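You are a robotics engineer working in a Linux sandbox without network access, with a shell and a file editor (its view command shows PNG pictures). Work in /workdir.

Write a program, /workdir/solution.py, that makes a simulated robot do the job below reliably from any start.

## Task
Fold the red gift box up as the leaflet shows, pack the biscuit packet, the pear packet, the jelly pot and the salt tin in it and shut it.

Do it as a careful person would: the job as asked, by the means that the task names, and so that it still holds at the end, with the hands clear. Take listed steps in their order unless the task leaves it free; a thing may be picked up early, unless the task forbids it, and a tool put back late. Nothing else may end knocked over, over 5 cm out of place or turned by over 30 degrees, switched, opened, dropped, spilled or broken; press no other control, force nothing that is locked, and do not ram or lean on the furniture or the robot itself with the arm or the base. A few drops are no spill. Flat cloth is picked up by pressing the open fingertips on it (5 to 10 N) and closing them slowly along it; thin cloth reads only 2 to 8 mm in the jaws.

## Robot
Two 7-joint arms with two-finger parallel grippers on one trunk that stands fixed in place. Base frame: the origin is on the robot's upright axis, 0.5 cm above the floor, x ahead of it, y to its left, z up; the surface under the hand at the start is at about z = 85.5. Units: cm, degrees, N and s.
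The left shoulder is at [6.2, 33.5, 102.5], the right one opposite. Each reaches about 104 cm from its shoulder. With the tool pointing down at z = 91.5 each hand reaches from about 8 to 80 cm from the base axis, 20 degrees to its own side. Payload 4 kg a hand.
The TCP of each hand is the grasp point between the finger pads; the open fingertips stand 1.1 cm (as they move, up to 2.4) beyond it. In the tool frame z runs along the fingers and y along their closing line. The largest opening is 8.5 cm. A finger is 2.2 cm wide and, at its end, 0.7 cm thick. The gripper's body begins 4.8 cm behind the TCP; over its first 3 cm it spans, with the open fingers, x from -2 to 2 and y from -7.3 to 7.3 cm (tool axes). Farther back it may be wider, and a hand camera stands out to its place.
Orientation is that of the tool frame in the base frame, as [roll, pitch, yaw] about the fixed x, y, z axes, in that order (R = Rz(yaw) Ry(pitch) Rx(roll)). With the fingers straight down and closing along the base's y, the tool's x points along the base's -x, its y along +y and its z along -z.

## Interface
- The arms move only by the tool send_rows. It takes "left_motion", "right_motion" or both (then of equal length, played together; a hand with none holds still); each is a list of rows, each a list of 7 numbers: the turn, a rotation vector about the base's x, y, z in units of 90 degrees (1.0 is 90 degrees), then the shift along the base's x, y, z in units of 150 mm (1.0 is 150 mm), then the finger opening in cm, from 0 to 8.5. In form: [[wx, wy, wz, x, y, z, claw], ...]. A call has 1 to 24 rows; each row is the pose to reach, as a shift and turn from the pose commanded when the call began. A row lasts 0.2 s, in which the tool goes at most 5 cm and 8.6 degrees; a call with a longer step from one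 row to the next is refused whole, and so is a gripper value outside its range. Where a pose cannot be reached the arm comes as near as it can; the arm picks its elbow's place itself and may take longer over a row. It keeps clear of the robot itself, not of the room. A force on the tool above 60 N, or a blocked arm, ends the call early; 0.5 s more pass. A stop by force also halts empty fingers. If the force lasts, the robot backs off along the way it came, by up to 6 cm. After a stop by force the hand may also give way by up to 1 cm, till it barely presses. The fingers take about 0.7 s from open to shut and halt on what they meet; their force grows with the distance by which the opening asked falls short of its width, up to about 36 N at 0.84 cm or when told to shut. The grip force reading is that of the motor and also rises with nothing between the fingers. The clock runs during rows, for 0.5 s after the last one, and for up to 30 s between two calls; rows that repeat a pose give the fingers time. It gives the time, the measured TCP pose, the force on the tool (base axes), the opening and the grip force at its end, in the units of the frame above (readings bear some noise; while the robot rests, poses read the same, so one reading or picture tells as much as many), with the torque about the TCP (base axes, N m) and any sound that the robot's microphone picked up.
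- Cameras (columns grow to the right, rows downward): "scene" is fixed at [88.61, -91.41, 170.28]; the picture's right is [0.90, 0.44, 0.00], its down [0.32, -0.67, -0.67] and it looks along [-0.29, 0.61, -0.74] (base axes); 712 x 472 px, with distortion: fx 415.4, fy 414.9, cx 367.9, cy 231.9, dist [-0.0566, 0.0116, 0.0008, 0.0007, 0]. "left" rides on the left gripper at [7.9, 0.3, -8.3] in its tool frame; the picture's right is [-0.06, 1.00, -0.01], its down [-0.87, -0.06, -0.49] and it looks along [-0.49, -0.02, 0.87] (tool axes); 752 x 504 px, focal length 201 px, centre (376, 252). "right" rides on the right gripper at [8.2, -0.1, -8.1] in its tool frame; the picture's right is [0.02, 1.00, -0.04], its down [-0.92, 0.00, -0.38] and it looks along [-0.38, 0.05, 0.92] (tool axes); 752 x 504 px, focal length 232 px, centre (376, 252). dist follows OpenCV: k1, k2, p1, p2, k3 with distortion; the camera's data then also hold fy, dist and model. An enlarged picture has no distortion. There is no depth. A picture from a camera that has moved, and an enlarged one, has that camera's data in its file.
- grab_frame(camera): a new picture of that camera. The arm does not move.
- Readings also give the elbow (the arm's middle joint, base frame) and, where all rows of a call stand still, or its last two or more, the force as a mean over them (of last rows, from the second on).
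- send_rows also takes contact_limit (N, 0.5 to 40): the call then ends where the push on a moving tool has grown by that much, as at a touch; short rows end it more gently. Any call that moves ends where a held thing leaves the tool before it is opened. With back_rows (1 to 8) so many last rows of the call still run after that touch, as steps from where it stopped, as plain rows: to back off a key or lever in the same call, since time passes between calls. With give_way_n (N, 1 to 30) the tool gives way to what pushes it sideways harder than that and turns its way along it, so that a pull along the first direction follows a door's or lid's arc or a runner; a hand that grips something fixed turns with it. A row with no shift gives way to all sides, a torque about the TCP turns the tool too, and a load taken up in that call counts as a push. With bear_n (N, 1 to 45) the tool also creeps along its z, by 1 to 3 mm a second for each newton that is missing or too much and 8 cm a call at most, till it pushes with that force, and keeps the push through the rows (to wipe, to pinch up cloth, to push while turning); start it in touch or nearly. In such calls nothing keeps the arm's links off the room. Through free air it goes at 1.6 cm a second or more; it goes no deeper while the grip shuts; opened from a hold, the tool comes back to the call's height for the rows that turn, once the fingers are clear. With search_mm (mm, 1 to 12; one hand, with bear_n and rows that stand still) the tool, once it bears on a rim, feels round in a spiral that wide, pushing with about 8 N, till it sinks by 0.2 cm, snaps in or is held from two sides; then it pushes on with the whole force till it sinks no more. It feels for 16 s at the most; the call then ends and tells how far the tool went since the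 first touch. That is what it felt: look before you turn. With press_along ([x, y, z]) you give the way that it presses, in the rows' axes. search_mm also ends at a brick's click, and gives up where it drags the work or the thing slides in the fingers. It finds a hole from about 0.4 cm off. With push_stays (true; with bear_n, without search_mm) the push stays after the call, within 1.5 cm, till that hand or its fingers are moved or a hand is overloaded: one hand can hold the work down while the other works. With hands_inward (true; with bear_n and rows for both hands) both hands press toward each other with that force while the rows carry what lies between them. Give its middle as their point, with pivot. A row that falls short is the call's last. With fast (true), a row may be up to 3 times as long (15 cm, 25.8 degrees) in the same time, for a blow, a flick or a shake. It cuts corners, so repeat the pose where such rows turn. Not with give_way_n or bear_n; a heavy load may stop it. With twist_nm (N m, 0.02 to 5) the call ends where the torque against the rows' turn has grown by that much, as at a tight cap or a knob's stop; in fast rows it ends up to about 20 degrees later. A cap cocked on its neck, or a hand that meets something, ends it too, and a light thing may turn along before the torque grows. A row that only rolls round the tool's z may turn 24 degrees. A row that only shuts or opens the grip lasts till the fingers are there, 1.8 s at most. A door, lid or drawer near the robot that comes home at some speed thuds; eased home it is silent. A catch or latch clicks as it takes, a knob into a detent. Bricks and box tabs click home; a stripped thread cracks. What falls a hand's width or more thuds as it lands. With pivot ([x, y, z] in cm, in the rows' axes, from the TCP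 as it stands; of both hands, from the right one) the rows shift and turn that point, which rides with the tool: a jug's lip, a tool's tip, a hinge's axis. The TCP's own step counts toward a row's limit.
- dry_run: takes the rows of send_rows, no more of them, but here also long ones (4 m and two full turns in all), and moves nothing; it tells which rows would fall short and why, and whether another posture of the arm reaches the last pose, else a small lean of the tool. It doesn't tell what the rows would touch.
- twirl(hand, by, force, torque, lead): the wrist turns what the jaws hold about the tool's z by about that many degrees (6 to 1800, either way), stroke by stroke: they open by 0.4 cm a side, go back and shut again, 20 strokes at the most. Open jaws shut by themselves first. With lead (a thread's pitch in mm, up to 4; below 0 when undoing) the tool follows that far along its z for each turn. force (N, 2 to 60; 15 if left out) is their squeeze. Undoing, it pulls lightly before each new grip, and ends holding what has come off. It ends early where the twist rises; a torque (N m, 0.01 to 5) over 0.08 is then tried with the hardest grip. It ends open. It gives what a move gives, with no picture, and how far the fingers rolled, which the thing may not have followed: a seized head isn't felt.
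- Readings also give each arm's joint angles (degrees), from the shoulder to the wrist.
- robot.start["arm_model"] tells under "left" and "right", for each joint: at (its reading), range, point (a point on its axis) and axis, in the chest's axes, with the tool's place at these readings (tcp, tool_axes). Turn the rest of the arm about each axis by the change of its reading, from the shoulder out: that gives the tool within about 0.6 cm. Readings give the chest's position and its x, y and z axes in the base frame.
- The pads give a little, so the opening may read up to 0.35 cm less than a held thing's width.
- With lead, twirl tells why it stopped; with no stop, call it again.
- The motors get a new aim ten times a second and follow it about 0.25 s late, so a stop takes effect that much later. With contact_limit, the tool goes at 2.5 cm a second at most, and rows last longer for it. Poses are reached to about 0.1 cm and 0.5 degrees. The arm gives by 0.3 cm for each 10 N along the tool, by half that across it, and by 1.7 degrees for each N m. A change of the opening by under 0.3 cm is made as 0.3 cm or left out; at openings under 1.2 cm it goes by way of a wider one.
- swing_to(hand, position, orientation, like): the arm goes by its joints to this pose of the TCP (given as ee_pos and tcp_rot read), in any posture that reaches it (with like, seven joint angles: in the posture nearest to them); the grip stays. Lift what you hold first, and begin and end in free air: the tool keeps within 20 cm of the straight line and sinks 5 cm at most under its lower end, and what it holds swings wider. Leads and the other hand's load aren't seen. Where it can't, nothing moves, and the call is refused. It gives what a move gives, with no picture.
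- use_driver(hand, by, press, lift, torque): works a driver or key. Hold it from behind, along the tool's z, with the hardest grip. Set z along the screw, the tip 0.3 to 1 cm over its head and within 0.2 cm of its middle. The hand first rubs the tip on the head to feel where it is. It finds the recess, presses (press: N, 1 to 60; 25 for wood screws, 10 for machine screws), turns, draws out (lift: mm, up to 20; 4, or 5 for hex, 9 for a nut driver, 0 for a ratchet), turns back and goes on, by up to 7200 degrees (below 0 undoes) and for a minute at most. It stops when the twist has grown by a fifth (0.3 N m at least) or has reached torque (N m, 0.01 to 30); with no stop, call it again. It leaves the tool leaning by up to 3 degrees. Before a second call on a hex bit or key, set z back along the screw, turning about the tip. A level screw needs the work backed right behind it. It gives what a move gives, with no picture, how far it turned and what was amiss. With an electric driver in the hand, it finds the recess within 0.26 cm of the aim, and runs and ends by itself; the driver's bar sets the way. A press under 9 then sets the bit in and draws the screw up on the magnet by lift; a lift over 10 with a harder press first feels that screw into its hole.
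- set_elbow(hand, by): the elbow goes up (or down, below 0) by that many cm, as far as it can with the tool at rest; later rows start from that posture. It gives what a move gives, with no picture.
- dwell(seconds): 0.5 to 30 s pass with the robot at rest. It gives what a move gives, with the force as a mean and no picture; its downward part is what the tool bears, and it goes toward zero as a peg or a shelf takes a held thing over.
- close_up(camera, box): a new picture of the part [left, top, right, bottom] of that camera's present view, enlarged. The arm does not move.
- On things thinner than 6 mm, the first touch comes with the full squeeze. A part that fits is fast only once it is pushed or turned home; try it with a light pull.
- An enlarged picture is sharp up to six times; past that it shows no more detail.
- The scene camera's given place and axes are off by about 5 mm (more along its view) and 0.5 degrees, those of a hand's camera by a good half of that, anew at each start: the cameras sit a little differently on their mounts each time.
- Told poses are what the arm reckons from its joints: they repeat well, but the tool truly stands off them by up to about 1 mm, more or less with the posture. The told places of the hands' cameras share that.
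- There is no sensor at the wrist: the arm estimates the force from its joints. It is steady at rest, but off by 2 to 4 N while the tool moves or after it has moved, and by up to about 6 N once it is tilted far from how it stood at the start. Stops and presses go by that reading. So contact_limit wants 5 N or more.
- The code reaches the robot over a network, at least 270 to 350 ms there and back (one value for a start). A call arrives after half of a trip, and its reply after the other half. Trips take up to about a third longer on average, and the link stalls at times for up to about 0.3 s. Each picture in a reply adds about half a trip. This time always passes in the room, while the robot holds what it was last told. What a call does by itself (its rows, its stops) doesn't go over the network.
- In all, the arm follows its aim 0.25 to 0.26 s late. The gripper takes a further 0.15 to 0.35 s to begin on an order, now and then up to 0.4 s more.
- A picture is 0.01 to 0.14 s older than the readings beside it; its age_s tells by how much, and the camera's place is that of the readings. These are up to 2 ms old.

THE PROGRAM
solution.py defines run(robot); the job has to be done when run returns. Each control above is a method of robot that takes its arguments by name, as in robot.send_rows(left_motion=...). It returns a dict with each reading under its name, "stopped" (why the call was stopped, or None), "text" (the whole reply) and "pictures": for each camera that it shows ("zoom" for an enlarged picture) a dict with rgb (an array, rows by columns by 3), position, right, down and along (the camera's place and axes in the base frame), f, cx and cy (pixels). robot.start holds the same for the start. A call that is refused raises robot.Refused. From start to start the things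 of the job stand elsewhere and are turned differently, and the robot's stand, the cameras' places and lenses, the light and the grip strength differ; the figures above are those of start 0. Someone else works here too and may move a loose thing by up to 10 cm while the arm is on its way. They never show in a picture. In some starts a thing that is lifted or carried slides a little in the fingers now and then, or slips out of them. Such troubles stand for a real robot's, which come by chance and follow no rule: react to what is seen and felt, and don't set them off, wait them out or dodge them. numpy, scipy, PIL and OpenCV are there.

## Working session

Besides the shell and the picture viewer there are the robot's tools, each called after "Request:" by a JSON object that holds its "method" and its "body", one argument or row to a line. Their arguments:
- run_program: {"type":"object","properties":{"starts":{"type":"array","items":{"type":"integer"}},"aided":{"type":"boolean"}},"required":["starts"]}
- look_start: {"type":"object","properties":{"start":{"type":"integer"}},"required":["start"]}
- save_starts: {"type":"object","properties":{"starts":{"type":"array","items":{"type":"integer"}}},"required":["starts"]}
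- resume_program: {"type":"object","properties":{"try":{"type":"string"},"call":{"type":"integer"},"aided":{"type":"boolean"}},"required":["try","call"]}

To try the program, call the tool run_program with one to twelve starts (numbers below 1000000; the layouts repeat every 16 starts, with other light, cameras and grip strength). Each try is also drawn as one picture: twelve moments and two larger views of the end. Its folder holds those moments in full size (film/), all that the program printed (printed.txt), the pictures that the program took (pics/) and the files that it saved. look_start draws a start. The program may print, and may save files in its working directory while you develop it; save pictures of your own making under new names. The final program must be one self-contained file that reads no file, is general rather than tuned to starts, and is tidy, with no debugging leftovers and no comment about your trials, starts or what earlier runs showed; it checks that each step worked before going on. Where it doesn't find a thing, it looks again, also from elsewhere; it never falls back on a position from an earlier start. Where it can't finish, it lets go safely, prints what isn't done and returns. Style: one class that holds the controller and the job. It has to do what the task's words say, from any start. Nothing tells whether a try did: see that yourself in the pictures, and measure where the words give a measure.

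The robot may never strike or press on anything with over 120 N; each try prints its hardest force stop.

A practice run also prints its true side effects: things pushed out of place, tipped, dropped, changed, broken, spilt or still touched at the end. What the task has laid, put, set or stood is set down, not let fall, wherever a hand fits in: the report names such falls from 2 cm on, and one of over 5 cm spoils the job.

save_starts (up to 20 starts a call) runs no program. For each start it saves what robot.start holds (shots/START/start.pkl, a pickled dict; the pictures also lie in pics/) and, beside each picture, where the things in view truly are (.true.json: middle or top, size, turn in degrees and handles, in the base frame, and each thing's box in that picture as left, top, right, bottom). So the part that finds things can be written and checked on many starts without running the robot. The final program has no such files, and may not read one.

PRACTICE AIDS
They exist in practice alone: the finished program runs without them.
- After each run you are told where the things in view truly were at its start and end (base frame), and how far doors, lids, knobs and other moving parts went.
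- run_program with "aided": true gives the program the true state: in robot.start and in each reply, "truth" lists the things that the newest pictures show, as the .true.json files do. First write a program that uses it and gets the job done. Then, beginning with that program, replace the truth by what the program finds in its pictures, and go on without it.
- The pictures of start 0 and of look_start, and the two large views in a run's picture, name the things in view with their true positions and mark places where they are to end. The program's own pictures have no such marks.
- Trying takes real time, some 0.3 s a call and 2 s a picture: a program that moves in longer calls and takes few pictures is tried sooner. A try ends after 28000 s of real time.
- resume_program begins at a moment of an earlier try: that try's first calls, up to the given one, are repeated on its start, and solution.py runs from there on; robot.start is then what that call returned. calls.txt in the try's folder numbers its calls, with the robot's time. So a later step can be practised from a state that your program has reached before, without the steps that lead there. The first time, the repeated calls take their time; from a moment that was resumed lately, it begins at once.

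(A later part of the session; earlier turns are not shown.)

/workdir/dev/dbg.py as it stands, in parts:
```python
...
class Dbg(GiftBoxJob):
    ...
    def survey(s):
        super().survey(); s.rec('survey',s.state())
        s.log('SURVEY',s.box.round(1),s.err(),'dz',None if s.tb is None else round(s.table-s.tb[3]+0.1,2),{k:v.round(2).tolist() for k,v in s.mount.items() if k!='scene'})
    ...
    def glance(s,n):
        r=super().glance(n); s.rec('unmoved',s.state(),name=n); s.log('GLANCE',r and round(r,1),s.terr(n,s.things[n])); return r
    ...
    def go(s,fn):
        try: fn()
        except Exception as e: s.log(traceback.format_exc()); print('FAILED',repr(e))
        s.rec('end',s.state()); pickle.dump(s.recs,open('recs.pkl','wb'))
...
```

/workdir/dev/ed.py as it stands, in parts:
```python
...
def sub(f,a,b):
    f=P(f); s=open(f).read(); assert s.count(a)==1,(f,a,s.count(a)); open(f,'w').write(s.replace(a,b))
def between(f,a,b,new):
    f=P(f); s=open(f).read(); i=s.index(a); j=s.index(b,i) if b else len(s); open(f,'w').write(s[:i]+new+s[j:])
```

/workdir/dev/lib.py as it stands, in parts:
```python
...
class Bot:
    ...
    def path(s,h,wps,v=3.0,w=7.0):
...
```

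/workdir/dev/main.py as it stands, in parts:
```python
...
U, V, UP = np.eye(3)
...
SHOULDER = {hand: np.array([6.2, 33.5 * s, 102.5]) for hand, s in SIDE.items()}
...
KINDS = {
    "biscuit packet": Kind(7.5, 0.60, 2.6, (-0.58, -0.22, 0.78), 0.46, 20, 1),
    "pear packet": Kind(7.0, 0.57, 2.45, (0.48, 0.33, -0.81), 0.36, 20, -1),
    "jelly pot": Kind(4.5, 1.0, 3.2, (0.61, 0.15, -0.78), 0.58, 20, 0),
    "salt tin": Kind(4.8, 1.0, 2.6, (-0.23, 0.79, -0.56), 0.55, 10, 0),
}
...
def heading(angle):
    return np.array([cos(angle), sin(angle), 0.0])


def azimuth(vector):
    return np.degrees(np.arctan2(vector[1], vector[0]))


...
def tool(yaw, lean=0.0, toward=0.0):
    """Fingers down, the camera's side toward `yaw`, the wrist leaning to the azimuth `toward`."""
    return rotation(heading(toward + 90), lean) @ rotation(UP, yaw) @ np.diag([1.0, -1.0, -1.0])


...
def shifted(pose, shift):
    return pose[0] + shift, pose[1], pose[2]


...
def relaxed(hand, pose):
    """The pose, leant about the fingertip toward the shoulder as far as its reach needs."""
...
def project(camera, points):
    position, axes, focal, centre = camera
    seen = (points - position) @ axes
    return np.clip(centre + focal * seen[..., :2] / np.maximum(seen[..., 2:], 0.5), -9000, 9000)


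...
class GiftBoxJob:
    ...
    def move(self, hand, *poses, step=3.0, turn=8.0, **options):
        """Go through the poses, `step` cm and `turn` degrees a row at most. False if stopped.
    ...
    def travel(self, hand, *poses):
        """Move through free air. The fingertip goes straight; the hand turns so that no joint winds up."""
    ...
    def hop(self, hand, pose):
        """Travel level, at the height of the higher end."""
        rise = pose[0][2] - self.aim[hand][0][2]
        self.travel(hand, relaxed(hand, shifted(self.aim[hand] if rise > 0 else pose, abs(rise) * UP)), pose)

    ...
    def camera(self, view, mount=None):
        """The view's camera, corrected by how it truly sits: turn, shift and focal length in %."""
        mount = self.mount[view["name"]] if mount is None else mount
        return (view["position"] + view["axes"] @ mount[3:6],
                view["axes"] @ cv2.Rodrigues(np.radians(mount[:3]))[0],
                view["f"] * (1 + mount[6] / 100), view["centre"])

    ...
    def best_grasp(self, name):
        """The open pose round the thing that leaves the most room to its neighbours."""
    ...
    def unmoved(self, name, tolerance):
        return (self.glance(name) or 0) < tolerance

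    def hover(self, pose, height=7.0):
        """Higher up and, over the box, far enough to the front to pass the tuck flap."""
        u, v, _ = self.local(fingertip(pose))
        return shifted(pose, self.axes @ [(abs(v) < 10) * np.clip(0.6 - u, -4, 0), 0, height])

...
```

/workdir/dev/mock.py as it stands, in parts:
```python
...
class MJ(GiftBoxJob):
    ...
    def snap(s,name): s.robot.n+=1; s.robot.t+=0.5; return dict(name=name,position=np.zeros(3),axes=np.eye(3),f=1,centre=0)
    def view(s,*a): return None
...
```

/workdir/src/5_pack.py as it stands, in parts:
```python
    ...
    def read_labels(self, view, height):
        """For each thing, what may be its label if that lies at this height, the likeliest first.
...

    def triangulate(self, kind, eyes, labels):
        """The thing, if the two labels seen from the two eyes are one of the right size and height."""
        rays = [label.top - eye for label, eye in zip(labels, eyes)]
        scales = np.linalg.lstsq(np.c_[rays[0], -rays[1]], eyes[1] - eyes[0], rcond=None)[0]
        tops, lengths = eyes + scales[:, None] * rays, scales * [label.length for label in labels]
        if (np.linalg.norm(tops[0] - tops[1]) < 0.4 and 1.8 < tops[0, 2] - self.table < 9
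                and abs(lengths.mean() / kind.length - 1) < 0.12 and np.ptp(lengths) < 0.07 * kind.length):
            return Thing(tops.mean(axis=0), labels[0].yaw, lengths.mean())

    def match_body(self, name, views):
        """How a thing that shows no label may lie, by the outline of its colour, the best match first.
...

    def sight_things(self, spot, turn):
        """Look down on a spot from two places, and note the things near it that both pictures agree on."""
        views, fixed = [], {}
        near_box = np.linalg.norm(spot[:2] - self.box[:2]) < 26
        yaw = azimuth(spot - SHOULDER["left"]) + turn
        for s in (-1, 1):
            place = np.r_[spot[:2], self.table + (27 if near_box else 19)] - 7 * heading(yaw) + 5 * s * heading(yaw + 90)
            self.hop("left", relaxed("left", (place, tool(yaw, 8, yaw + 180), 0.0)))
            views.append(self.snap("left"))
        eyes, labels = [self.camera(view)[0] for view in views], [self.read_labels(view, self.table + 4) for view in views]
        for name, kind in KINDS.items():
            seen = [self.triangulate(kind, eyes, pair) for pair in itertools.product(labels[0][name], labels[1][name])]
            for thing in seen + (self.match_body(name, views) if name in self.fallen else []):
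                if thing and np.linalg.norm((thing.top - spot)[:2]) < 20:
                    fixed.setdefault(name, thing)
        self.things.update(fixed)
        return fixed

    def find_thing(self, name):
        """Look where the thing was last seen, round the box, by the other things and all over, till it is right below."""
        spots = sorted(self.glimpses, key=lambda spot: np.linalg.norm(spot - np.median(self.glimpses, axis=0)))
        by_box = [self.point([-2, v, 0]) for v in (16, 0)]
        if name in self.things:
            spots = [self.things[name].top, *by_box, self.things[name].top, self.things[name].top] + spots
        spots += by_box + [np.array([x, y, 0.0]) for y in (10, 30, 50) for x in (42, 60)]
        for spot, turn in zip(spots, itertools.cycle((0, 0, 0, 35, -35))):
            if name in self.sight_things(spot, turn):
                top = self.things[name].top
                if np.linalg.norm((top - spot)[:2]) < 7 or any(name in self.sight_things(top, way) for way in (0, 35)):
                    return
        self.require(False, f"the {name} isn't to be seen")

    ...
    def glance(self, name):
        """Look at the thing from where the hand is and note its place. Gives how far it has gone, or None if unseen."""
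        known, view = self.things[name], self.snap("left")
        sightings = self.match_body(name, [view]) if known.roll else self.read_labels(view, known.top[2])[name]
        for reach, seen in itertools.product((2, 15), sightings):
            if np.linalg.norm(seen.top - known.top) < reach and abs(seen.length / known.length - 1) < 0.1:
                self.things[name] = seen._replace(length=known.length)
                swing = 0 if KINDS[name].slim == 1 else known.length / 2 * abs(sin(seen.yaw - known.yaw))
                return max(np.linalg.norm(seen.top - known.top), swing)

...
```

View /workdir/pics/m.png

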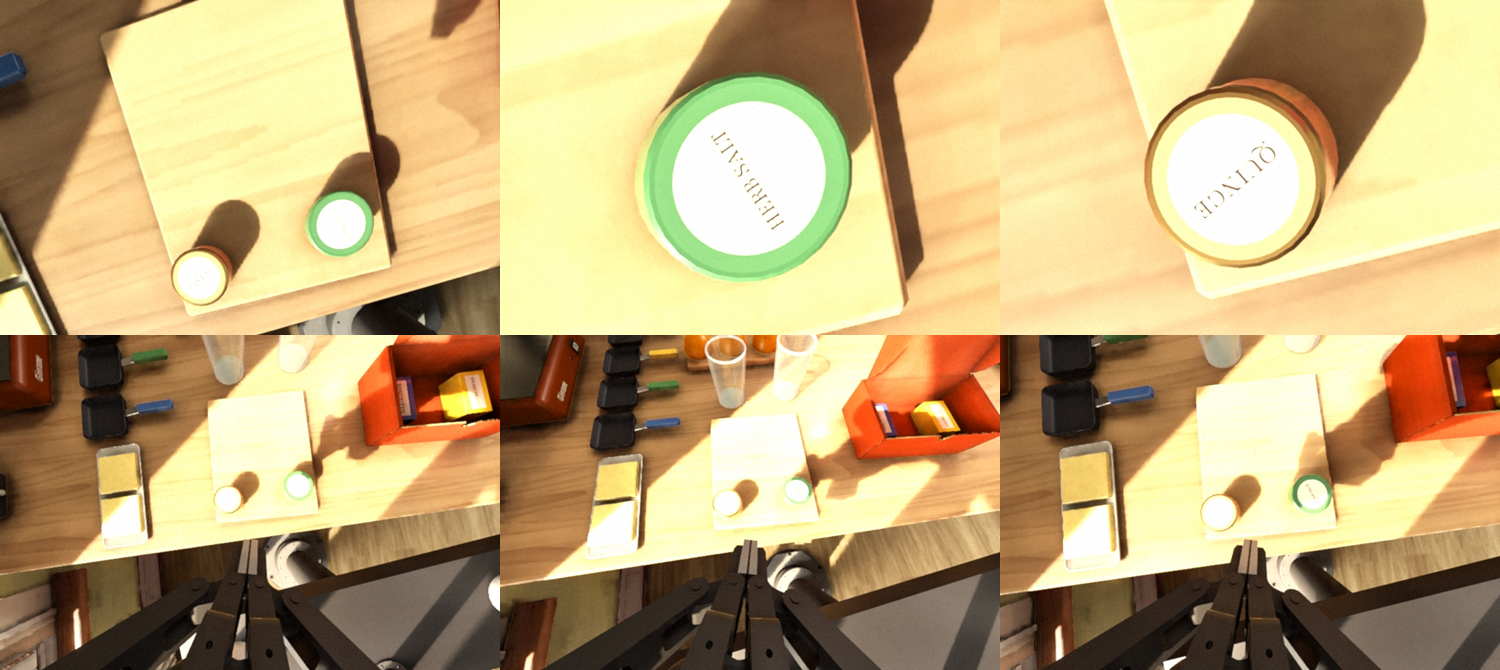

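```bash
cd /workdir && cat runs/070_start145/printed.txt | cut -c1-400 | tail -20; ls runs/070_start145/pics | tail -30; cat runs/070_start145/calls.txt | tail -12 | cut -c1-200; tail -30 solution.py; cat build res
```

```text
{'position': array([ 44.69,  17.8 , 113.74]), 'right': array([-0.4062, -0.912 , -0.0556]), 'down': array([-0.8949,  0.385 ,  0.2256]), 'along': array([-0.1844,  0.1414, -0.9726]), 'f': 494.1, 'cx': 378.3, 'cy': 439.9, 'age_s': 0.025} (504, 752, 3)
{'position': array([ 44.69,  17.8 , 113.74]), 'right': array([-0.4062, -0.9121, -0.0555]), 'down': array([-0.8949,  0.3849,  0.2257]), 'along': array([-0.1845,  0.1414, -0.9726]), 'f': 1553.0, 'cx': -48.8, 'cy': 590.4, 'age_s': 0.042} (504, 752, 3)
{'position': array([ 44.69,  17.8 , 113.73]), 'right': array([-0.4062, -0.9121, -0.0556]), 'down': array([-0.8949,  0.3849,  0.2258]), 'along': array([-0.1846,  0.1415, -0.9726]), 'f': 1553.0, 'cx': 599.2, 'cy': 338.4, 'age_s': 0.041} (504, 752, 3)
413_left.json
413_left.png
414_zoom.json
414_zoom.png
415_zoom.json
415_zoom.png
416_zoom.json
416_zoom.png
418_left.json
418_left.png
421_left.json
421_left.png
423_left.json
423_left.png
362 839.5 s send_rows
363 839.9 s grab_frame
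364 840.4 s close_up
365 840.8 s close_up
366 841.3 s close_up
367 843.2 s send_rows
368 843.5 s grab_frame
369 845.1 s send_rows
370 846.1 s send_rows
371 846.4 s grab_frame
372 848.5 s send_rows
373 848.9 s grab_frame
    def glance(s,n):
        r=super().glance(n); s.rec('unmoved',s.state(),name=n); s.log('GLANCE',r and round(r,1),s.terr(n,s.things[n])); return r
    def back_stands(s):
        st=s.state(); r=super().back_stands(); s.rec('back',st); s.log('STANDS',r,s.tf.get('back')); return r
    def fit(s,views,loose,cameras=()):
        r=super().fit(views,loose,cameras)
        if cameras: s.log('FIT',[int(x) for x in r])
        return r
    def give_up(s):
        s.log(traceback.format_exc()); s.rec('fail',s.state()); super().give_up()
    def go(s,fn):
        try: fn()
        except Exception as e: s.log(traceback.format_exc()); print('FAILED',repr(e))
        s.rec('end',s.state()); pickle.dump(s.recs,open('recs.pkl','wb'))
def run(robot):
    j=Dbg(robot); j.go(j.run)

def run(robot):
    import base64
    j=Dbg(robot); j.robot.n=363
    for k,v in pickle.loads(base64.b64decode(b'gASV5wgAAAAAAAB9lCiMBnRoaW5nc5R9lCiMDmJpc2N1aXQgcGFja2V0lCiMFm51bXB5Ll9jb3JlLm11bHRpYXJyYXmUjAxfcmVjb25zdHJ1Y3SUk5SMBW51bXB5lIwHbmRhcnJheZSTlEsAhZRDAWKUh5RSlChLAUsDhZRoB4wFZHR5cGWUk5SMAmY4lImIh5RSlChLA4wBPJROTk5K/////0r/////SwB0lGKJQxjEbnjHOaJJQG08QOAxhSHA9zROloEOVkCUdJRiaASMBnNjYWxhcpSTlGgQjAJmOJSJiIeUUpQoSwNoFE5OTkr/////Sv////9LAHSUYkMIouKhEgVFZUCUhpRSlGgZaBxDCPQJVmAZfh5AlIaUUpRLAHSUjAtwZWFyIHBhY2tldJQoaAZoCUsAhZRoC4eUUpQoSwFLA4WUaBOJQxj6HUNLXwJJQHcR6HVuhTDAXpu0/OcEVkCUdJRiaBloHEMIkjPVFydWZUCUhpRSlGgZaBxDCK8DAfDOfxxAlIaUUpRLAHSUjAlqZWxseSBwb3SUKGgGaAlLAIWUaAuHlFKUKEsBSwOFlGgTiUMYatoVpT8ARUAE+oUrCOEqQOLPsn9MU1ZAlHSUYmgZaBxDCPZ1DXYpbmBAlIaUUpRoGWgcQwhtzuk7cb4TQJSGlFKUSwB0lIwIc2FsdCB0aW6UKGgGaAlLAIWUaAuHlFKUKEsBSwOFlGgTiUMY/OjbTQ4GRUDXDLgRy8kqQP5rfDW8VFZAlHSUYmgZaBxDCE6+gn9dVWbAlIaUUpRoGWgcQwjcQSaWkJkTQJSGlFKUSwB0lHWMA2FpbZR9lCiMBGxlZnSUaAZoCUsAhZRoC4eUUpQoSwFLA4WUaBOJQxgrUpgKqTFDQGKY4O/nLTVAxAEbY04bWkCUdJRiaAZoCUsAhZRoC4eUUpQoSwFLA0sDhpRoE4lDSNPEDyleo+s/F8ObRcxO37/59XVYBhO/PzhE1GjMAN+/BAT9yObo679wivzxxm2xvxmejZZs0ME/cPqyApBJhDx6lDCpRrDvv5R0lGJHAAAAAAAAAACHlIwFcmlnaHSUaAZoCUsAhZRoC4eUUpQoSwFLA4WUaBOJQxiTUy5WOOJJQBuyJB0OjT/AwFr8P8PxW0CUdJRiaAZoCUsAhZRoC4eUUpQoSwFLA0sDhpRoE4lDSI28g3BDQu4/Iyfz4Eum0D8+yRKIFwPJP/VYSggkD9A/F/QZvIrk7r9WBpaHLS6yP32ul+Lsgso/wjZmcjuOkr+AAHoy/E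zvv5R0lGJHAAAAAAAAAACHlHWMCHVubG9hZGVklH2UjAZjbGlja3OUSwKMBW1vdW50lH2UKGhRaAZoCUsAhZRoC4eUUpQoSwFLB4WUaBOJQziANHNbzoiNPyRfgY5KF6Y/oho0gVSU37/zcw7yUljDP8dkfRpnA6q/+7v1oCxZ3T/9Z3e3bJfPP5R0lGJoX2gGaAlLAIWUaAuHlFKUKEsBSweFlGgTiUM4Dvez6YhJu7/8neqovjG6v7m7tlNlDo8/VhAcvZyZyz+zU6Ni+CSvv0yh/a50Q70/dSimi/xuqD+UdJRijAVzY2VuZZRoBmgJSwCFlGgLh5RSlChLAUsHhZRoE4lDOAAAAAAAAAAAAAAAAAAAAAAAAAAAAAAAAAAAAAAAAAAAAAAAAAAAAAAAAAAAAAAAAAAAAAAAAAAAlHSUYnWMBXRhYmxllGgZaBxDCMQBG2NOW1VAlIaUUpSMA2JveJRoBmgJSwCFlGgLh5RSlChLAUsDhZRoE4lDGIN9HtQJGklAPM6IAnrnKMBquNoUi0EjwJR0lGKMBWJsYW5rlGgGaAlLAIWUaAuHlFKUKEsBSwOFlGgTiUMY75M46UZiRkA0SbNWuNsxwLzOfbX4BjnAlHSUYowFZm9sZHOUfZQojAVmbG9vcpRHAAAAAAAAAACMBWZyb250lEdAVkAAAAAAAIwEYmFja5RHQFYgAAAAAACMA2xpZJRoGWgcQwg7e1mvgWU4wJSGlFKUjAR0dWNrlGgZaBxDCBR79BuL/k9AlIaUUpSMDmxlZnQgZnJvbnQgZWFylEdAVoAAAAAAAIwNbGVmdCBiYWNrIGVhcpRHQFaAAAAAAACMCWxlZnQgd2luZ5RHQFaAAAAAAACMCWxlZnQgd2FsbJRHQFaAAAAAAACMCGxlZnQgcmltlEdAVoAAAAAAAIwLbGVmdCBsaW5pbmeUR0BWgAAAAAAAjA9yaWdodCBmcm9udCBlYXKUR0BWgAAAAAAAjA5yaWdodCBiYWNrIGVhcpRHQFaAAAAAAACMCnJpZ2h0IHdpbmeUR0BWgAAAAAAAjApyaWdodCB3YWxslEdAVoAAAAAAAIwJcmlnaHQgcmltlEdAVoAAAAAAAIwMcmlnaHQgbGluaW5nlEdAVoAAAAAAAHWMBGRvbmWUXZQojAxmaW5kIHRoZSBib3iUjA5mb2xkIGl0cyB3YWxsc5SMDmNyZWFzZSBpdHMgbGlklIwVbWFrZSByb29tIGZvciBwYWNraW5nlIwXcGFjayB0aGUgYmlzY3VpdCBwYWNrZXSUjBRwYWNrIHRoZSBwZWFyIHBhY2tldJRljARoZWxklE6MBmxvY2tlZJSPlCiMC2xlZnQgbGluaW5nlIwObGVmdCBmcm9udCBlYXKUaJuMDHJpZ2h0IGxpbmluZ5RommiZjAhsZWZ0IHJpbZSMCXJpZ2h0IHJpbZSMD3JpZ2h0IGZyb250IGVhcpSMDnJpZ2h0IGJhY2sgZWFylIwKcmlnaHQgd2FsbJSMCWxlZnQgd2FsbJSMDWxlZnQgYmFjayBlYXKUkIwIZ2xpbXBzZXOUXZQoaAZoCUsAhZRoC4eUUpQoSwFLA4WUaBOJQxjbeeoVDgdKQPypO+EtmihAxAEbY05bVkCUdJRiaAZoCUsAhZRoC4eUUpQoSwFLA4WUaBOJQxgQGd/dLE5FQAjNWJONTjhAxAEbY05bVkCUdJRiZYwIbGFuZV9lbmSUR0AUzMzMzMzNjAZmYWxsZW6Uj5R1Lg==')).items(): setattr(j,k,v)
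    j.things={k:Thing(*v) for k,v in j.things.items()}
    def fn():
        for k,b in enumerate(([250,60,500,280],[400,170,470,240],[310,205,380,275])):
            p=robot.close_up(camera="left",box=b)["pictures"]["zoom"]; print({a:v for a,v in p.items() if a!="rgb"},np.asarray(p["rgb"]).shape); cv2.imwrite(f"z{k}.png",np.asarray(p["rgb"],np.uint8)[...,::-1])
        spot=np.array([42.5,20,88.]); yaw=azimuth(spot-SHOULDER["left"])
        for k,(lean,back,h) in enumerate(((25,7,15),(40,9,13),(25,5,10))):
            j.travel("left",(np.r_[spot[:2],j.table+h]-back*heading(yaw),tool(yaw,lean,yaw+180),0.0))
            cv2.imwrite(f"y{k}.png",np.asarray(robot.grab_frame(camera="left")["pictures"]["left"]["rgb"],np.uint8)[...,::-1])
    j.go(fn)
#!/bin/bash
cd /workdir; cat src/*.py > dev/main.py; if [ "$1" = final ]; then cp dev/main.py solution.py; else cat dev/main.py dev/dbg.py "$@" > solution.py; fi; python3 -m py_compile solution.py
#!/usr/bin/env python3
# usage: ./res RUNDIR N 'code using j'   -> builds solution.py that resumes with the state recorded at call N
import sys,pickle,base64,subprocess
sys.path.insert(0,'/workdir/dev')
import ov
recs=ov.load(sys.argv[1]); n=int(sys.argv[2])
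r=[r for r in recs if r['n']==n]
if not r: sys.exit(str([(r['n'],r['kind']) for r in recs if abs(r['n']-n)<25]))
r=r[-1]; st=dict(r.get('after',r['state'])); st['things']={k:tuple(v) for k,v in st['things'].items()}
body='\n'.join('        '+l for l in sys.argv[3].split('\n'))
open('/workdir/dev/_res.py','w').write(f'''
def run(robot):
    import base64
    j=Dbg(robot); j.robot.n={n}
    for k,v in pickle.loads(base64.b64decode({base64.b64encode(pickle.dumps(st))!r})).items(): setattr(j,k,v)
    j.things={{k:Thing(*v) for k,v in j.things.items()}}
    def fn():
{body}
    j.go(fn)
''')
subprocess.run(['/workdir/build','dev/_res.py'])
```

```bash
cd /workdir && ls dev; cat dev/harness.py 2>/dev/null | head -150; cat src/9_tail.py
```

```text
_res.py
chk.py
col.py
crops.py
dbg.py
e1.py
e10.py
e11.py
e2.py
e3.py
e4.py
e5.py
e6.py
e7.py
e8.py
e9.py
ed.py
fit0.py
g1.py
g10.py
g11.py
g12.py
g13.py
g2.py
g3.py
g4.py
g5.py
g6.py
g7.py
g8.py
g9.py
lib.py
main.py
mock.py
ov.py
ov2.py
ov3.py
ph.py
pin.py
riv.pkl
show.py
sing.py
st.py
sweep.py
t_lab.py
t_lab0.py
t_lab2.py
t_lab3.py
t_loc.py
t_loc2.py
t_riv.py
t_spot.py
t_x.py
trc.py
vis.py
x1.py
    # The job

    def give_up(self):
        """Set down what is held and take both hands off."""
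        with contextlib.suppress(self.robot.Refused):
            if self.held:
                self.set_down(shifted(self.aim["left"], (self.table - fingertip(self.aim["left"])[2]) * UP))
            for hand in SIDE:
                self.let_go(hand, max(2.5, self.aim[hand][2]))

    def run(self):
        steps = {"find the box": self.survey, "fold its walls": self.fold_walls, "crease its lid": self.crease_lid,
                 "make room for packing": self.make_room,
                 **{f"pack the {name}": functools.partial(self.pack, name) for name in KINDS},
                 "shut the box": self.shut}
        try:
            for what, step in steps.items():
                step()
                self.done.append(what)
        except (RuntimeError, self.robot.Refused) as trouble:
            self.give_up()
            print(f"Stopped: {trouble}. Not done: {', '.join(what for what in steps if what not in self.done)}.")
        else:
            print("The box is folded, packed and shut.")


def run(robot):
    GiftBoxJob(robot).run()
```

```bash
cd /workdir && cat dev/dbg.py; cat runs/070_start145/pics/413_left.json; echo; cat runs/070_start145/pics/414_zoom.json; echo; cat runs/070_start145/pics/415_zoom.json; echo; cat runs/070_start145/pics/416_zoom.json; cat dev/mock.py | head -80
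```

```text
# ---- practice harness ----
import pickle, sys, traceback
SH={'front wall':'front','back wall':'back','lid':'lid','tuck flap':'tuck'}
for _s in ('left','right'):
    SH.update({f'{_s} front ear':f'{_s} front ear',f'{_s} back ear':f'{_s} back ear',f'{_s} outer wall':f'{_s} wall',f'{_s} wall top':f'{_s} rim',f'{_s} inner wall':f'{_s} lining',f'{_s} lid wing':f'{_s} wing'})
AB={'front':'FW','back':'BW','lid':'LID','tuck':'TF'}
for _s in ('left','right'):
    AB.update({f'{_s} {k}':_s[0].upper()+v for k,v in (('front ear','FE'),('back ear','BE'),('wall','O'),('rim','T'),('lining','I'),('wing','W'))})
class Spy:
    def __init__(s,robot,job): s.r=robot; s.j=job; s.start=robot.start; s.Refused=robot.Refused; s.n=0
    def __getattr__(s,k):
        def f(**kw):
            if s.n>720: raise KeyError('too many calls')
            r=getattr(s.r,k)(**kw); s.n+=1; s.j.spy(k,kw,r); return r
        return f
class Dbg(GiftBoxJob):
    TRUTH=False; SCENE=True
    def __init__(s,robot):
        s.lf=open('log.txt','w',buffering=1); s.tf={}; s.tb=None; s.ti={}; s.recs=[]; s.shown={}; s.raw=[]
        super().__init__(Spy(robot,s)); s.absorb(robot.start)
    def log(s,*a): print(*a,file=s.lf)
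    def absorb(s,r):
        s.fresh={SH.get(t['name'][13:],t['name']) for t in r.get('truth',[])}
        for t in r.get('truth',[]):
            if t['name']=='red gift box': s.tb=np.array([*t['centre'][:2],wrapped(t['yaw']+90),t['centre'][2],t['tilt']])
            elif t['name'][13:] in SH: s.tf[SH[t['name'][13:]]]=t['now']
            elif t['name'] in ('biscuit packet','pear packet','jelly pot','salt tin'): s.ti[t['name']]=t
    def spy(s,k,kw,r):
        s.absorb(r)
        st=[f.name for f in traceback.extract_stack() if f.name not in ('f','spy','run','<module>','<lambda>','<listcomp>','move','fold_until','snap','go','fold_walls','fold_side','crease_lid','_run_code','_run_module_as_main','fn','<genexpr>','pack','shut')][-2:]
        o=f"{s.robot.n} {'/'.join(st)}"
        for h in SIDE:
            if (f'{h}_motion' in kw or kw.get('hand')==h) and s.box is not None:
                old,s.reply=s.reply,r
                o+=f" {h[0]}{s.local(fingertip(s.measured(h))).round(1).tolist()} F{s.force(h).round().astype(int).tolist()} g{s.gap(h)}"+(f"/{r[h+'_gripper_force']}" if s.gap(h)>1 and r[h+'_gripper_force']>1 else '')+f" D{stretch(h,s.measured(h)):.0f} J{np.round(r[h+'_joint angles']).astype(int).tolist()}"
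                s.reply=old
        if 'pry' in st and 'right_motion' in kw: o+=f" pin{r['left_contact_force'][2]:.0f}"
        for n,a in s.tf.items():
            if abs(a-s.shown.get(n,0))>1.5: o+=f' {AB[n]}={a:.0f}'; s.shown[n]=a
        if s.tb is not None and s.box is not None:
            d=np.r_[s.local(np.r_[s.tb[:2],0])[:2],s.tb[2]-s.box[2]]
            if max(abs(d)/[0.2,0.2,1.2])>1 or s.tb[4]>1: o+=f' box{d.round(1).tolist()}t{s.tb[4]:.0f}'
        for n,t in s.ti.items():
            c=np.r_[t['centre'],t['tilt']/10,t['yaw']/15]
            if n in s.shown and s.box is not None and np.abs(c-s.shown[n]).max()>0.15: o+=f" {n[:4]}{s.local(c[:3]).round(1).tolist()}y{wrapped(2*(t['yaw']-s.box[2]))/2:.0f}t{t['tilt']}"; s.shown[n]=c
            s.shown.setdefault(n,c)
        if r.get('stopped'): o+=f" !STOP {r['stopped'][:70]}"
        for l in r['text'].split('\n'):
            if k in('send_rows','dwell') and not l.startswith(('left_','right_','clock','chest')) and 'joints allow' not in l and 'stopped' not in l: o+=' !'+(l if len(l)<130 else l[:25]+'..'+l[-100:])
        s.log(o.replace(', ',','))
        if r.get('pictures') and k=='grab_frame':
            p=dict(r['pictures'][kw['camera']]); p['rgb']=cv2.imencode('.png',np.asarray(p['rgb'],np.uint8))[1]; s.raw.append((kw['camera'],p))
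    def state(s): return pickle.loads(pickle.dumps({'things':{k:tuple(v) for k,v in s.things.items()},**{k:getattr(s,k) for k in ('aim','unloaded','clicks','mount','table','box','blank','folds','done','held','locked','glimpses','lane_end','fallen')}}))
    def rec(s,kind,state,**kw):
        s.recs.append(dict(kind=kind,n=s.robot.n,state=state,raw=s.raw,tb=s.tb,tf=dict(s.tf),fresh=set(s.fresh),ti=dict(s.ti),**kw)); s.raw=[]
    def err(s):
        return None if s.tb is None else np.r_[s.local(np.r_[s.tb[:2],0])[:2],s.tb[2]-s.box[2]].round(2).tolist()
    def survey(s):
        super().survey(); s.rec('survey',s.state())
        s.log('SURVEY',s.box.round(1),s.err(),'dz',None if s.tb is None else round(s.table-s.tb[3]+0.1,2),{k:v.round(2).tolist() for k,v in s.mount.items() if k!='scene'})
    def locate(s,views,doubtful):
        st=s.state(); ok=super().locate(views,doubtful); s.rec('locate',st,doubtful=doubtful,after=s.state())
        fresh=s.fresh
        if s.SCENE and s.tb is not None: s.robot.grab_frame(camera='scene'); s.raw=[]; s.fresh|=fresh
        s.log('LOOK',s.err(),'moved',(s.box-st['box']).round(1).tolist(),[(AB[n],round(s.folds[n]),s.tf.get(n) if n in s.fresh else None) for n in doubtful])
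        if s.TRUTH and s.tb is not None:
            if max(abs(np.array(s.err()))/[0.2,0.2,1.2])>1: s.box=s.tb[:3].copy()
            s.folds.update({n:s.tf[n] for n in doubtful if n in s.tf})
        if not ok: s.log('LookError')
        return ok
    def terr(s,n,t):
        q=s.ti.get(n)
        return f"{n[:4]}{s.local(t.top).round(1).tolist()}" if not q else f"{n[:4]}{(t.top-np.r_[q['centre'][:2],q['foot_top_z'][1]]).round(2).tolist()}L{t.length-q['size'][0]:.2f}"+(f"y{wrapped(2*(t.yaw-q['yaw']))/2:.0f}" if KINDS[n].slim<1 else '')+(f"R{t.roll}/{q['tilt']}" if t.roll or q['tilt']>5 else '')
    def sight_things(s,*a):
        r=super().sight_things(*a); s.rec('sight',s.state()); s.log('SIGHT',*[s.terr(n,s.things[n]) for n in r]); return r
    def glance(s,n):
        r=super().glance(n); s.rec('unmoved',s.state(),name=n); s.log('GLANCE',r and round(r,1),s.terr(n,s.things[n])); return r
    def back_stands(s):
        st=s.state(); r=super().back_stands(); s.rec('back',st); s.log('STANDS',r,s.tf.get('back')); return r
    def fit(s,views,loose,cameras=()):
        r=super().fit(views,loose,cameras)
        if cameras: s.log('FIT',[int(x) for x in r])
        return r
    def give_up(s):
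        s.log(traceback.format_exc()); s.rec('fail',s.state()); super().give_up()
    def go(s,fn):
        try: fn()
        except Exception as e: s.log(traceback.format_exc()); print('FAILED',repr(e))
        s.rec('end',s.state()); pickle.dump(s.recs,open('recs.pkl','wb'))
def run(robot):
    j=Dbg(robot); j.go(j.run)
{"position": [44.69, 17.79, 113.73], "right": [-0.4065, -0.9119, -0.0555], "down": [-0.8948, 0.3852, 0.226], "along": [-0.1847, 0.1415, -0.9725], "f": 215.7, "cx": 376.0, "cy": 252.0, "age_s": 0.028}
{"position": [44.69, 17.8, 113.74], "right": [-0.4062, -0.912, -0.0556], "down": [-0.8949, 0.385, 0.2256], "along": [-0.1844, 0.1414, -0.9726], "f": 494.1, "cx": 378.3, "cy": 439.9, "age_s": 0.025}
{"position": [44.69, 17.8, 113.74], "right": [-0.4062, -0.9121, -0.0555], "down": [-0.8949, 0.3849, 0.2257], "along": [-0.1845, 0.1414, -0.9726], "f": 1553.0, "cx": -48.8, "cy": 590.4, "age_s": 0.042}
{"position": [44.69, 17.8, 113.73], "right": [-0.4062, -0.9121, -0.0556], "down": [-0.8949, 0.3849, 0.2258], "along": [-0.1846, 0.1415, -0.9726], "f": 1553.0, "cx": 599.2, "cy": 338.4, "age_s": 0.041}import sys,pickle,json,glob,traceback
sys.path.insert(0,'/workdir/dev')
import main as M, numpy as np, cv2
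from main import *
def truth(s):
    T={}
    for f in glob.glob(f'/workdir/shots/{s}/pics/*.true.json'):
        d=json.load(open(f)); d=d if isinstance(d,list) else d.get('things',d)
        for t in d: T[t['name']]=t
    return T
class Arm:
    W=np.ones(7); PULL=0
    def __init__(s,m):
        s.q0=np.radians(m['at']); s.q=s.q0.copy(); s.lim=np.radians(m['range']); o=np.array([0,0,102.47])
        s.P=np.array(m['point'])+o; s.A=unit(m['axis']); s.t=np.array(m['tcp'])+o; s.R=np.array(m['tool_axes']).T
    def fk(s,q):
        R,t=np.eye(3),np.zeros(3); P=[];A=[]
        for p,a,d in zip(s.P,s.A,q-s.q0):
            P.append(R@p+t); A.append(R@a); r=cv2.Rodrigues(a*d)[0]; t=t+R@(p-r@p); R=R@r
        return R@s.t+t,R@s.R,np.array(P),np.array(A)
    def ik(s,p,R,n=8):
        for _ in range(n):
            t,r,P,A=s.fk(s.q); e=np.r_[(p-t)/100,cv2.Rodrigues(R@r.T)[0].ravel()*0.3]
            if np.linalg.norm(e)<3e-4: break
            J=np.r_[np.cross(A,t-P).T/100,A.T*0.3]; w=s.W.copy()
            for _ in range(2):
                dq=w*(J.T@np.linalg.solve(J*w@J.T+1e-5*np.eye(6),e)); dq*=min(1,0.2/abs(dq).max())
                hit=((s.q<=s.lim[:,0]+1e-6)&(dq<0))|((s.q>=s.lim[:,1]-1e-6)&(dq>0))
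                if not hit.any(): break
                w[hit]=0
            s.q=np.clip(s.q+dq,*s.lim.T)
        s.pts=P
        return np.linalg.norm(e)*100
def where():
    return '/'.join([f.name for f in traceback.extract_stack() if f.name not in ('where','send_rows','run','<module>','<lambda>','<listcomp>','move','fold_until','travel','fold_walls','fold_side','crease_lid','pack','shut','sim','crease','hop','grip','press','ease','<genexpr>','f','gap','measured')][-1:])
class Rob:
    class Refused(Exception): pass
    def __init__(s,n):
        s.start=pickle.load(open(f'/workdir/shots/{n}/start.pkl','rb')); s.r={k:v for k,v in s.start.items() if k!='pictures'}
        s.arm={h:Arm(s.start['arm_model'][h]) for h in SIDE}; s.cmd={h:(*a.fk(a.q)[:2],8.5) for h,a in s.arm.items()}; s.tr=[]; s.n=0; s.t=0
    def rep(s):
        s.n+=1; s.t+=0.9
        for h,(p,R,g) in s.cmd.items():
            s.r.update({h+'_ee_pos':p,h+'_tcp_rot':Rotation.from_matrix(R).as_euler('xyz',degrees=True),h+'_finger_gap':g,h+'_joint angles':np.degrees(s.arm[h].q),h+'_gripper_force':5,h+'_elbow':s.arm[h].fk(s.arm[h].q)[2][3]})
        return dict(s.r,stopped=None,text='',heard='click, click')
    def send_rows(s,left_motion=None,right_motion=None,**kw):
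        w=where()
        for h,rows in (('left',left_motion),('right',right_motion)):
            p,R,_=s.cmd[h]
            for r in rows or []:
                r=np.array(r); s.cmd[h]=(p+15*r[3:6],cv2.Rodrigues(r[:3]*np.pi/2)[0]@R,r[6]); e=s.arm[h].ik(*s.cmd[h][:2]); s.t+=0.2
                s.tr.append(dict(n=s.n+1,w=w,h=h,e=e,q=np.degrees(s.arm[h].q),cmd=dict(s.cmd),pts={k:getattr(a,'pts',a.P) for k,a in s.arm.items()},box=s.j.box,folds=dict(s.j.folds),t=s.t,packed=[x[9:] for x in s.j.done]))
        r=s.rep()
        if w=='feel_table' and 'contact_limit' in kw: r['stopped']='touch'
        return r
    def dwell(s,seconds): s.t+=seconds-0.5; return s.rep()
    def set_elbow(s,hand,by):
        a=s.arm[hand]
        for _ in range(150):
            t,r,P,A=a.fk(a.q); J=np.r_[np.cross(A,t-P).T/100,A.T]; nz=np.linalg.svd(J)[2][-1]; g=np.cross(A[:3],P[3]-P[:3])[:,2]@nz[:3]
            if abs(g)<1.5: break
            a.q=np.clip(a.q+0.03*np.sign(g)*nz,*a.lim.T); a.ik(*s.cmd[hand][:2])
        return s.rep()
    def swing_to(s,hand,position,orientation,like):
        s.cmd[hand]=(np.array(position),Rotation.from_euler('xyz',orientation,degrees=True).as_matrix(),s.cmd[hand][2]); s.t+=8; s.arm[hand].q=np.radians(like); s.arm[hand].ik(*s.cmd[hand][:2],n=60); (s.tr or [{}])[-1]['swing']=1; return s.rep()
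class MJ(GiftBoxJob):
    def __init__(s,n):
        super().__init__(Rob(n)); s.robot.j=s; s.T=truth(n); b=s.T['red gift box']; s.tb=np.r_[b['centre'][:2],wrapped(b['yaw']+90)]; s.tz=b['centre'][2]-0.1
        s.tt={k:Thing(np.r_[s.T[k]['centre'][:2],s.T[k]['foot_top_z'][1]],s.T[k]['yaw'],s.T[k]['size'][0]) for k in KINDS}
    table=property(lambda s:s.tz,lambda s,v:None)
    def snap(s,name): s.robot.n+=1; s.robot.t+=0.5; return dict(name=name,position=np.zeros(3),axes=np.eye(3),f=1,centre=0)
    def view(s,*a): return None
    def spot_blank(s,v): return s.tb,1
    def search(s,*a): return s.box
    def fit(s,*a): return [999]
    def locate(s,views,doubtful):
        if 'back' in doubtful and s.folds['back']<80: s.folds['back']-=2
        return True
    def read_labels(s,v,h): return {k:[t] if v is None else [] for k,t in s.tt.items()}
    def sight_things(s,*a): super().sight_things(*a); s.things={**s.tt,**s.things}; return list(KINDS)
```

```bash
cd /workdir && cp -r src src_bak7 && cat dev/ed.py && sed -n 80,200p dev/mock.py && python3 - <<'E'
import sys; sys.path.insert(0,'dev')
from ed import *
sub('5_pack','''    def triangulate(self, kind, eyes, labels):''','''    def labels_round(self, view, spot, reach):
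        """The labels in the present view; first those in a close-up of the spot, where sunlit things don't wash out."""
        position, _, focal, centre = camera = self.camera(view)
        half = min(focal * reach / np.linalg.norm(spot - position), centre[1])
        middle = np.clip(project(camera, spot), half, 2 * centre - half)
        reply = self.robot.close_up(camera=view["name"], box=np.int32([*middle - half, *middle + half]).tolist())
        near, far = (self.read_labels(seen, spot[2]) for seen in (self.view(view["name"], reply["pictures"]["zoom"]), view))
        return {name: near[name] + far[name] for name in KINDS}

    def triangulate(self, kind, eyes, labels):''')
between('5_pack','    def sight_things(self, spot, turn):','    def find_thing(self, name):','''    def sight_things(self, spot, turn):
        """Look down on a spot from two places, and note the things near it that both pictures agree on.

        No two share a place. The tin goes first, as its lid on bright wood may pass for the pot's label.
        """
        views, labels, fixed = [], [], {}
        near_box = np.linalg.norm(spot[:2] - self.box[:2]) < 26
        spot, yaw = np.r_[spot[:2], self.table + 4], azimuth(spot - SHOULDER["left"]) + turn
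        for s in (-1, 1):
            place = spot + (23 if near_box else 15) * UP - 7 * heading(yaw) + 5 * s * heading(yaw + 90)
            self.hop("left", relaxed("left", (place, tool(yaw, 8, yaw + 180), 0.0)))
            views.append(self.snap("left"))
            labels.append(self.labels_round(views[-1], spot, 10))
        eyes = [self.camera(view)[0] for view in views]
        for name, kind in reversed(KINDS.items()):
            seen = [self.triangulate(kind, eyes, pair) for pair in itertools.product(labels[0][name], labels[1][name])]
            for thing in seen + (self.match_body(name, views) if name in self.fallen else []):
                if (thing and np.linalg.norm((thing.top - spot)[:2]) < 20
                        and all(np.linalg.norm(thing.top - other.top) > 2 for other in fixed.values())):
                    fixed.setdefault(name, thing)
        self.things.update(fixed)
        return fixed

''')
sub('5_pack','self.read_labels(view, known.top[2])[name]','self.labels_round(view, known.top, 6)[name]')
E
grep -n "def find_thing" -B3 -A3 src/5_pack.py
```

```text
def P(f): return '/workdir/'+(f if '.' in f else f'src/{f}.py')
def sub(f,a,b):
    f=P(f); s=open(f).read(); assert s.count(a)==1,(f,a,s.count(a)); open(f,'w').write(s.replace(a,b))
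def between(f,a,b,new):
    f=P(f); s=open(f).read(); i=s.index(a); j=s.index(b,i) if b else len(s); open(f,'w').write(s[:i]+new+s[j:])
    def sight_things(s,*a): super().sight_things(*a); s.things={**s.tt,**s.things}; return list(KINDS)
    def back_stands(s): return True
    def glance(s,*a): s.snap(0); return 0.1
    def draw_blank(s,*a): pass
    def force(s,h): return np.array([-30,-30,0.])
    def gap(s,h):
        w=where(); return 0.22 if w in('raise_back','fold_tuck') else 0.65 if w in('roll_side','hold_wall') else super().gap(h)
def sim(n):
    j=MJ(n); j.run(); return j
if __name__=='__main__':
    import re
    log={int(m[1]):(m[2],np.array(eval(m[3]))) for l in open('/workdir/runs/042_start0/log.txt') if (m:=re.match(r'(\d+) (\S+) .* J(\[.*?\])',l))}
    j=sim(0); last={t['n']:t for t in j.robot.tr}
    print(j.robot.t,j.robot.n)
    for n in (2,4,17,24,37,45,54,57,64,70,73,75,79,81,82,84,88,98,100,129,137,139,169,211):
        print(n,log.get(n),(last[n]['w'],last[n]['q'].round().astype(int)) if n in last else None)
82-        self.things.update(fixed)
83-        return fixed
84-
85:    def find_thing(self, name):
86-        """Look where the thing was last seen, round the box, by the other things and all over, till it is right below."""
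87-        spots = sorted(self.glimpses, key=lambda spot: np.linalg.norm(spot - np.median(self.glimpses, axis=0)))
88-        by_box = [self.point([-2, v, 0]) for v in (16, 0)]
```

```bash
cd /workdir && diff -r src_bak7 src; ls runs | tail -3
```

```text
diff -r src_bak7/5_pack.py src/5_pack.py
16a17,25
>     def labels_round(self, view, spot, reach):
>         """The labels in the present view; first those in a close-up of the spot, where sunlit things don't wash out."""
>         position, _, focal, centre = camera = self.camera(view)
>         half = min(focal * reach / np.linalg.norm(spot - position), centre[1])
>         middle = np.clip(project(camera, spot), half, 2 * centre - half)
>         reply = self.robot.close_up(camera=view["name"], box=np.int32([*middle - half, *middle + half]).tolist())
>         near, far = (self.read_labels(seen, spot[2]) for seen in (self.view(view["name"], reply["pictures"]["zoom"]), view))
>         return {name: near[name] + far[name] for name in KINDS}
> 
54,55c63,67
<         """Look down on a spot from two places, and note the things near it that both pictures agree on."""
<         views, fixed = [], {}
---
>         """Look down on a spot from two places, and note the things near it that both pictures agree on.
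> 
>         No two share a place. The tin goes first, as its lid on bright wood may pass for the pot's label.
>         """
>         views, labels, fixed = [], [], {}
57c69
<         yaw = azimuth(spot - SHOULDER["left"]) + turn
---
>         spot, yaw = np.r_[spot[:2], self.table + 4], azimuth(spot - SHOULDER["left"]) + turn
59c71
<             place = np.r_[spot[:2], self.table + (27 if near_box else 19)] - 7 * heading(yaw) + 5 * s * heading(yaw + 90)
---
>             place = spot + (23 if near_box else 15) * UP - 7 * heading(yaw) + 5 * s * heading(yaw + 90)
62,63c74,76
<         eyes, labels = [self.camera(view)[0] for view in views], [self.read_labels(view, self.table + 4) for view in views]
<         for name, kind in KINDS.items():
---
>             labels.append(self.labels_round(views[-1], spot, 10))
>         eyes = [self.camera(view)[0] for view in views]
>         for name, kind in reversed(KINDS.items()):
66c79,80
<                 if thing and np.linalg.norm((thing.top - spot)[:2]) < 20:
---
>                 if (thing and np.linalg.norm((thing.top - spot)[:2]) < 20
>                         and all(np.linalg.norm(thing.top - other.top) > 2 for other in fixed.values())):
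118c132
<         sightings = self.match_body(name, [view]) if known.roll else self.read_labels(view, known.top[2])[name]
---
>         sightings = self.match_body(name, [view]) if known.roll else self.labels_round(view, known.top, 6)[name]
069_start178
069_start194
070_start145
```

```bash
cd /workdir && python3 - <<'E'
import sys; sys.path.insert(0,'dev')
from ed import *
sub('dev/dbg.py','''        if r.get('pictures') and k=='grab_frame':
            p=dict(r['pictures'][kw['camera']]);''','''        if r.get('pictures') and k in ('grab_frame','close_up'):
            p=dict(r['pictures']['zoom' if k=='close_up' else kw['camera']]);''')
sub('dev/mock.py','''    def sight_things(s,*a):''','''    def labels_round(s,*a): return {k:[] for k in KINDS}
    def sight_things(s,*a):''')
open('dev/z1.py','w').write('''
def run(robot):
    j=Dbg(robot)
    def fn():
        j.survey()
        for name in KINDS:
            if name not in j.things: j.find_thing(name)
        for name in KINDS:
            j.find_thing(name)
            j.hop("left", j.hover(j.best_grasp(name)))
            if (j.glance(name) or 0)<1:
                pose=j.best_grasp(name)
                j.travel("left", j.hover(pose), shifted(pose, 3.5 * UP))
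                if j.unmoved(name,0.5) and j.move("left", pose, step=0.4, contact_limit=6): j.glance(name)
                j.move("left", shifted(pose, 3.5 * UP), j.hover(pose))
            j.move("left", shifted(j.aim["left"], 6 * UP))
    j.go(fn)
''')
E
./build dev/z1.py
```

```text
(no output)
```

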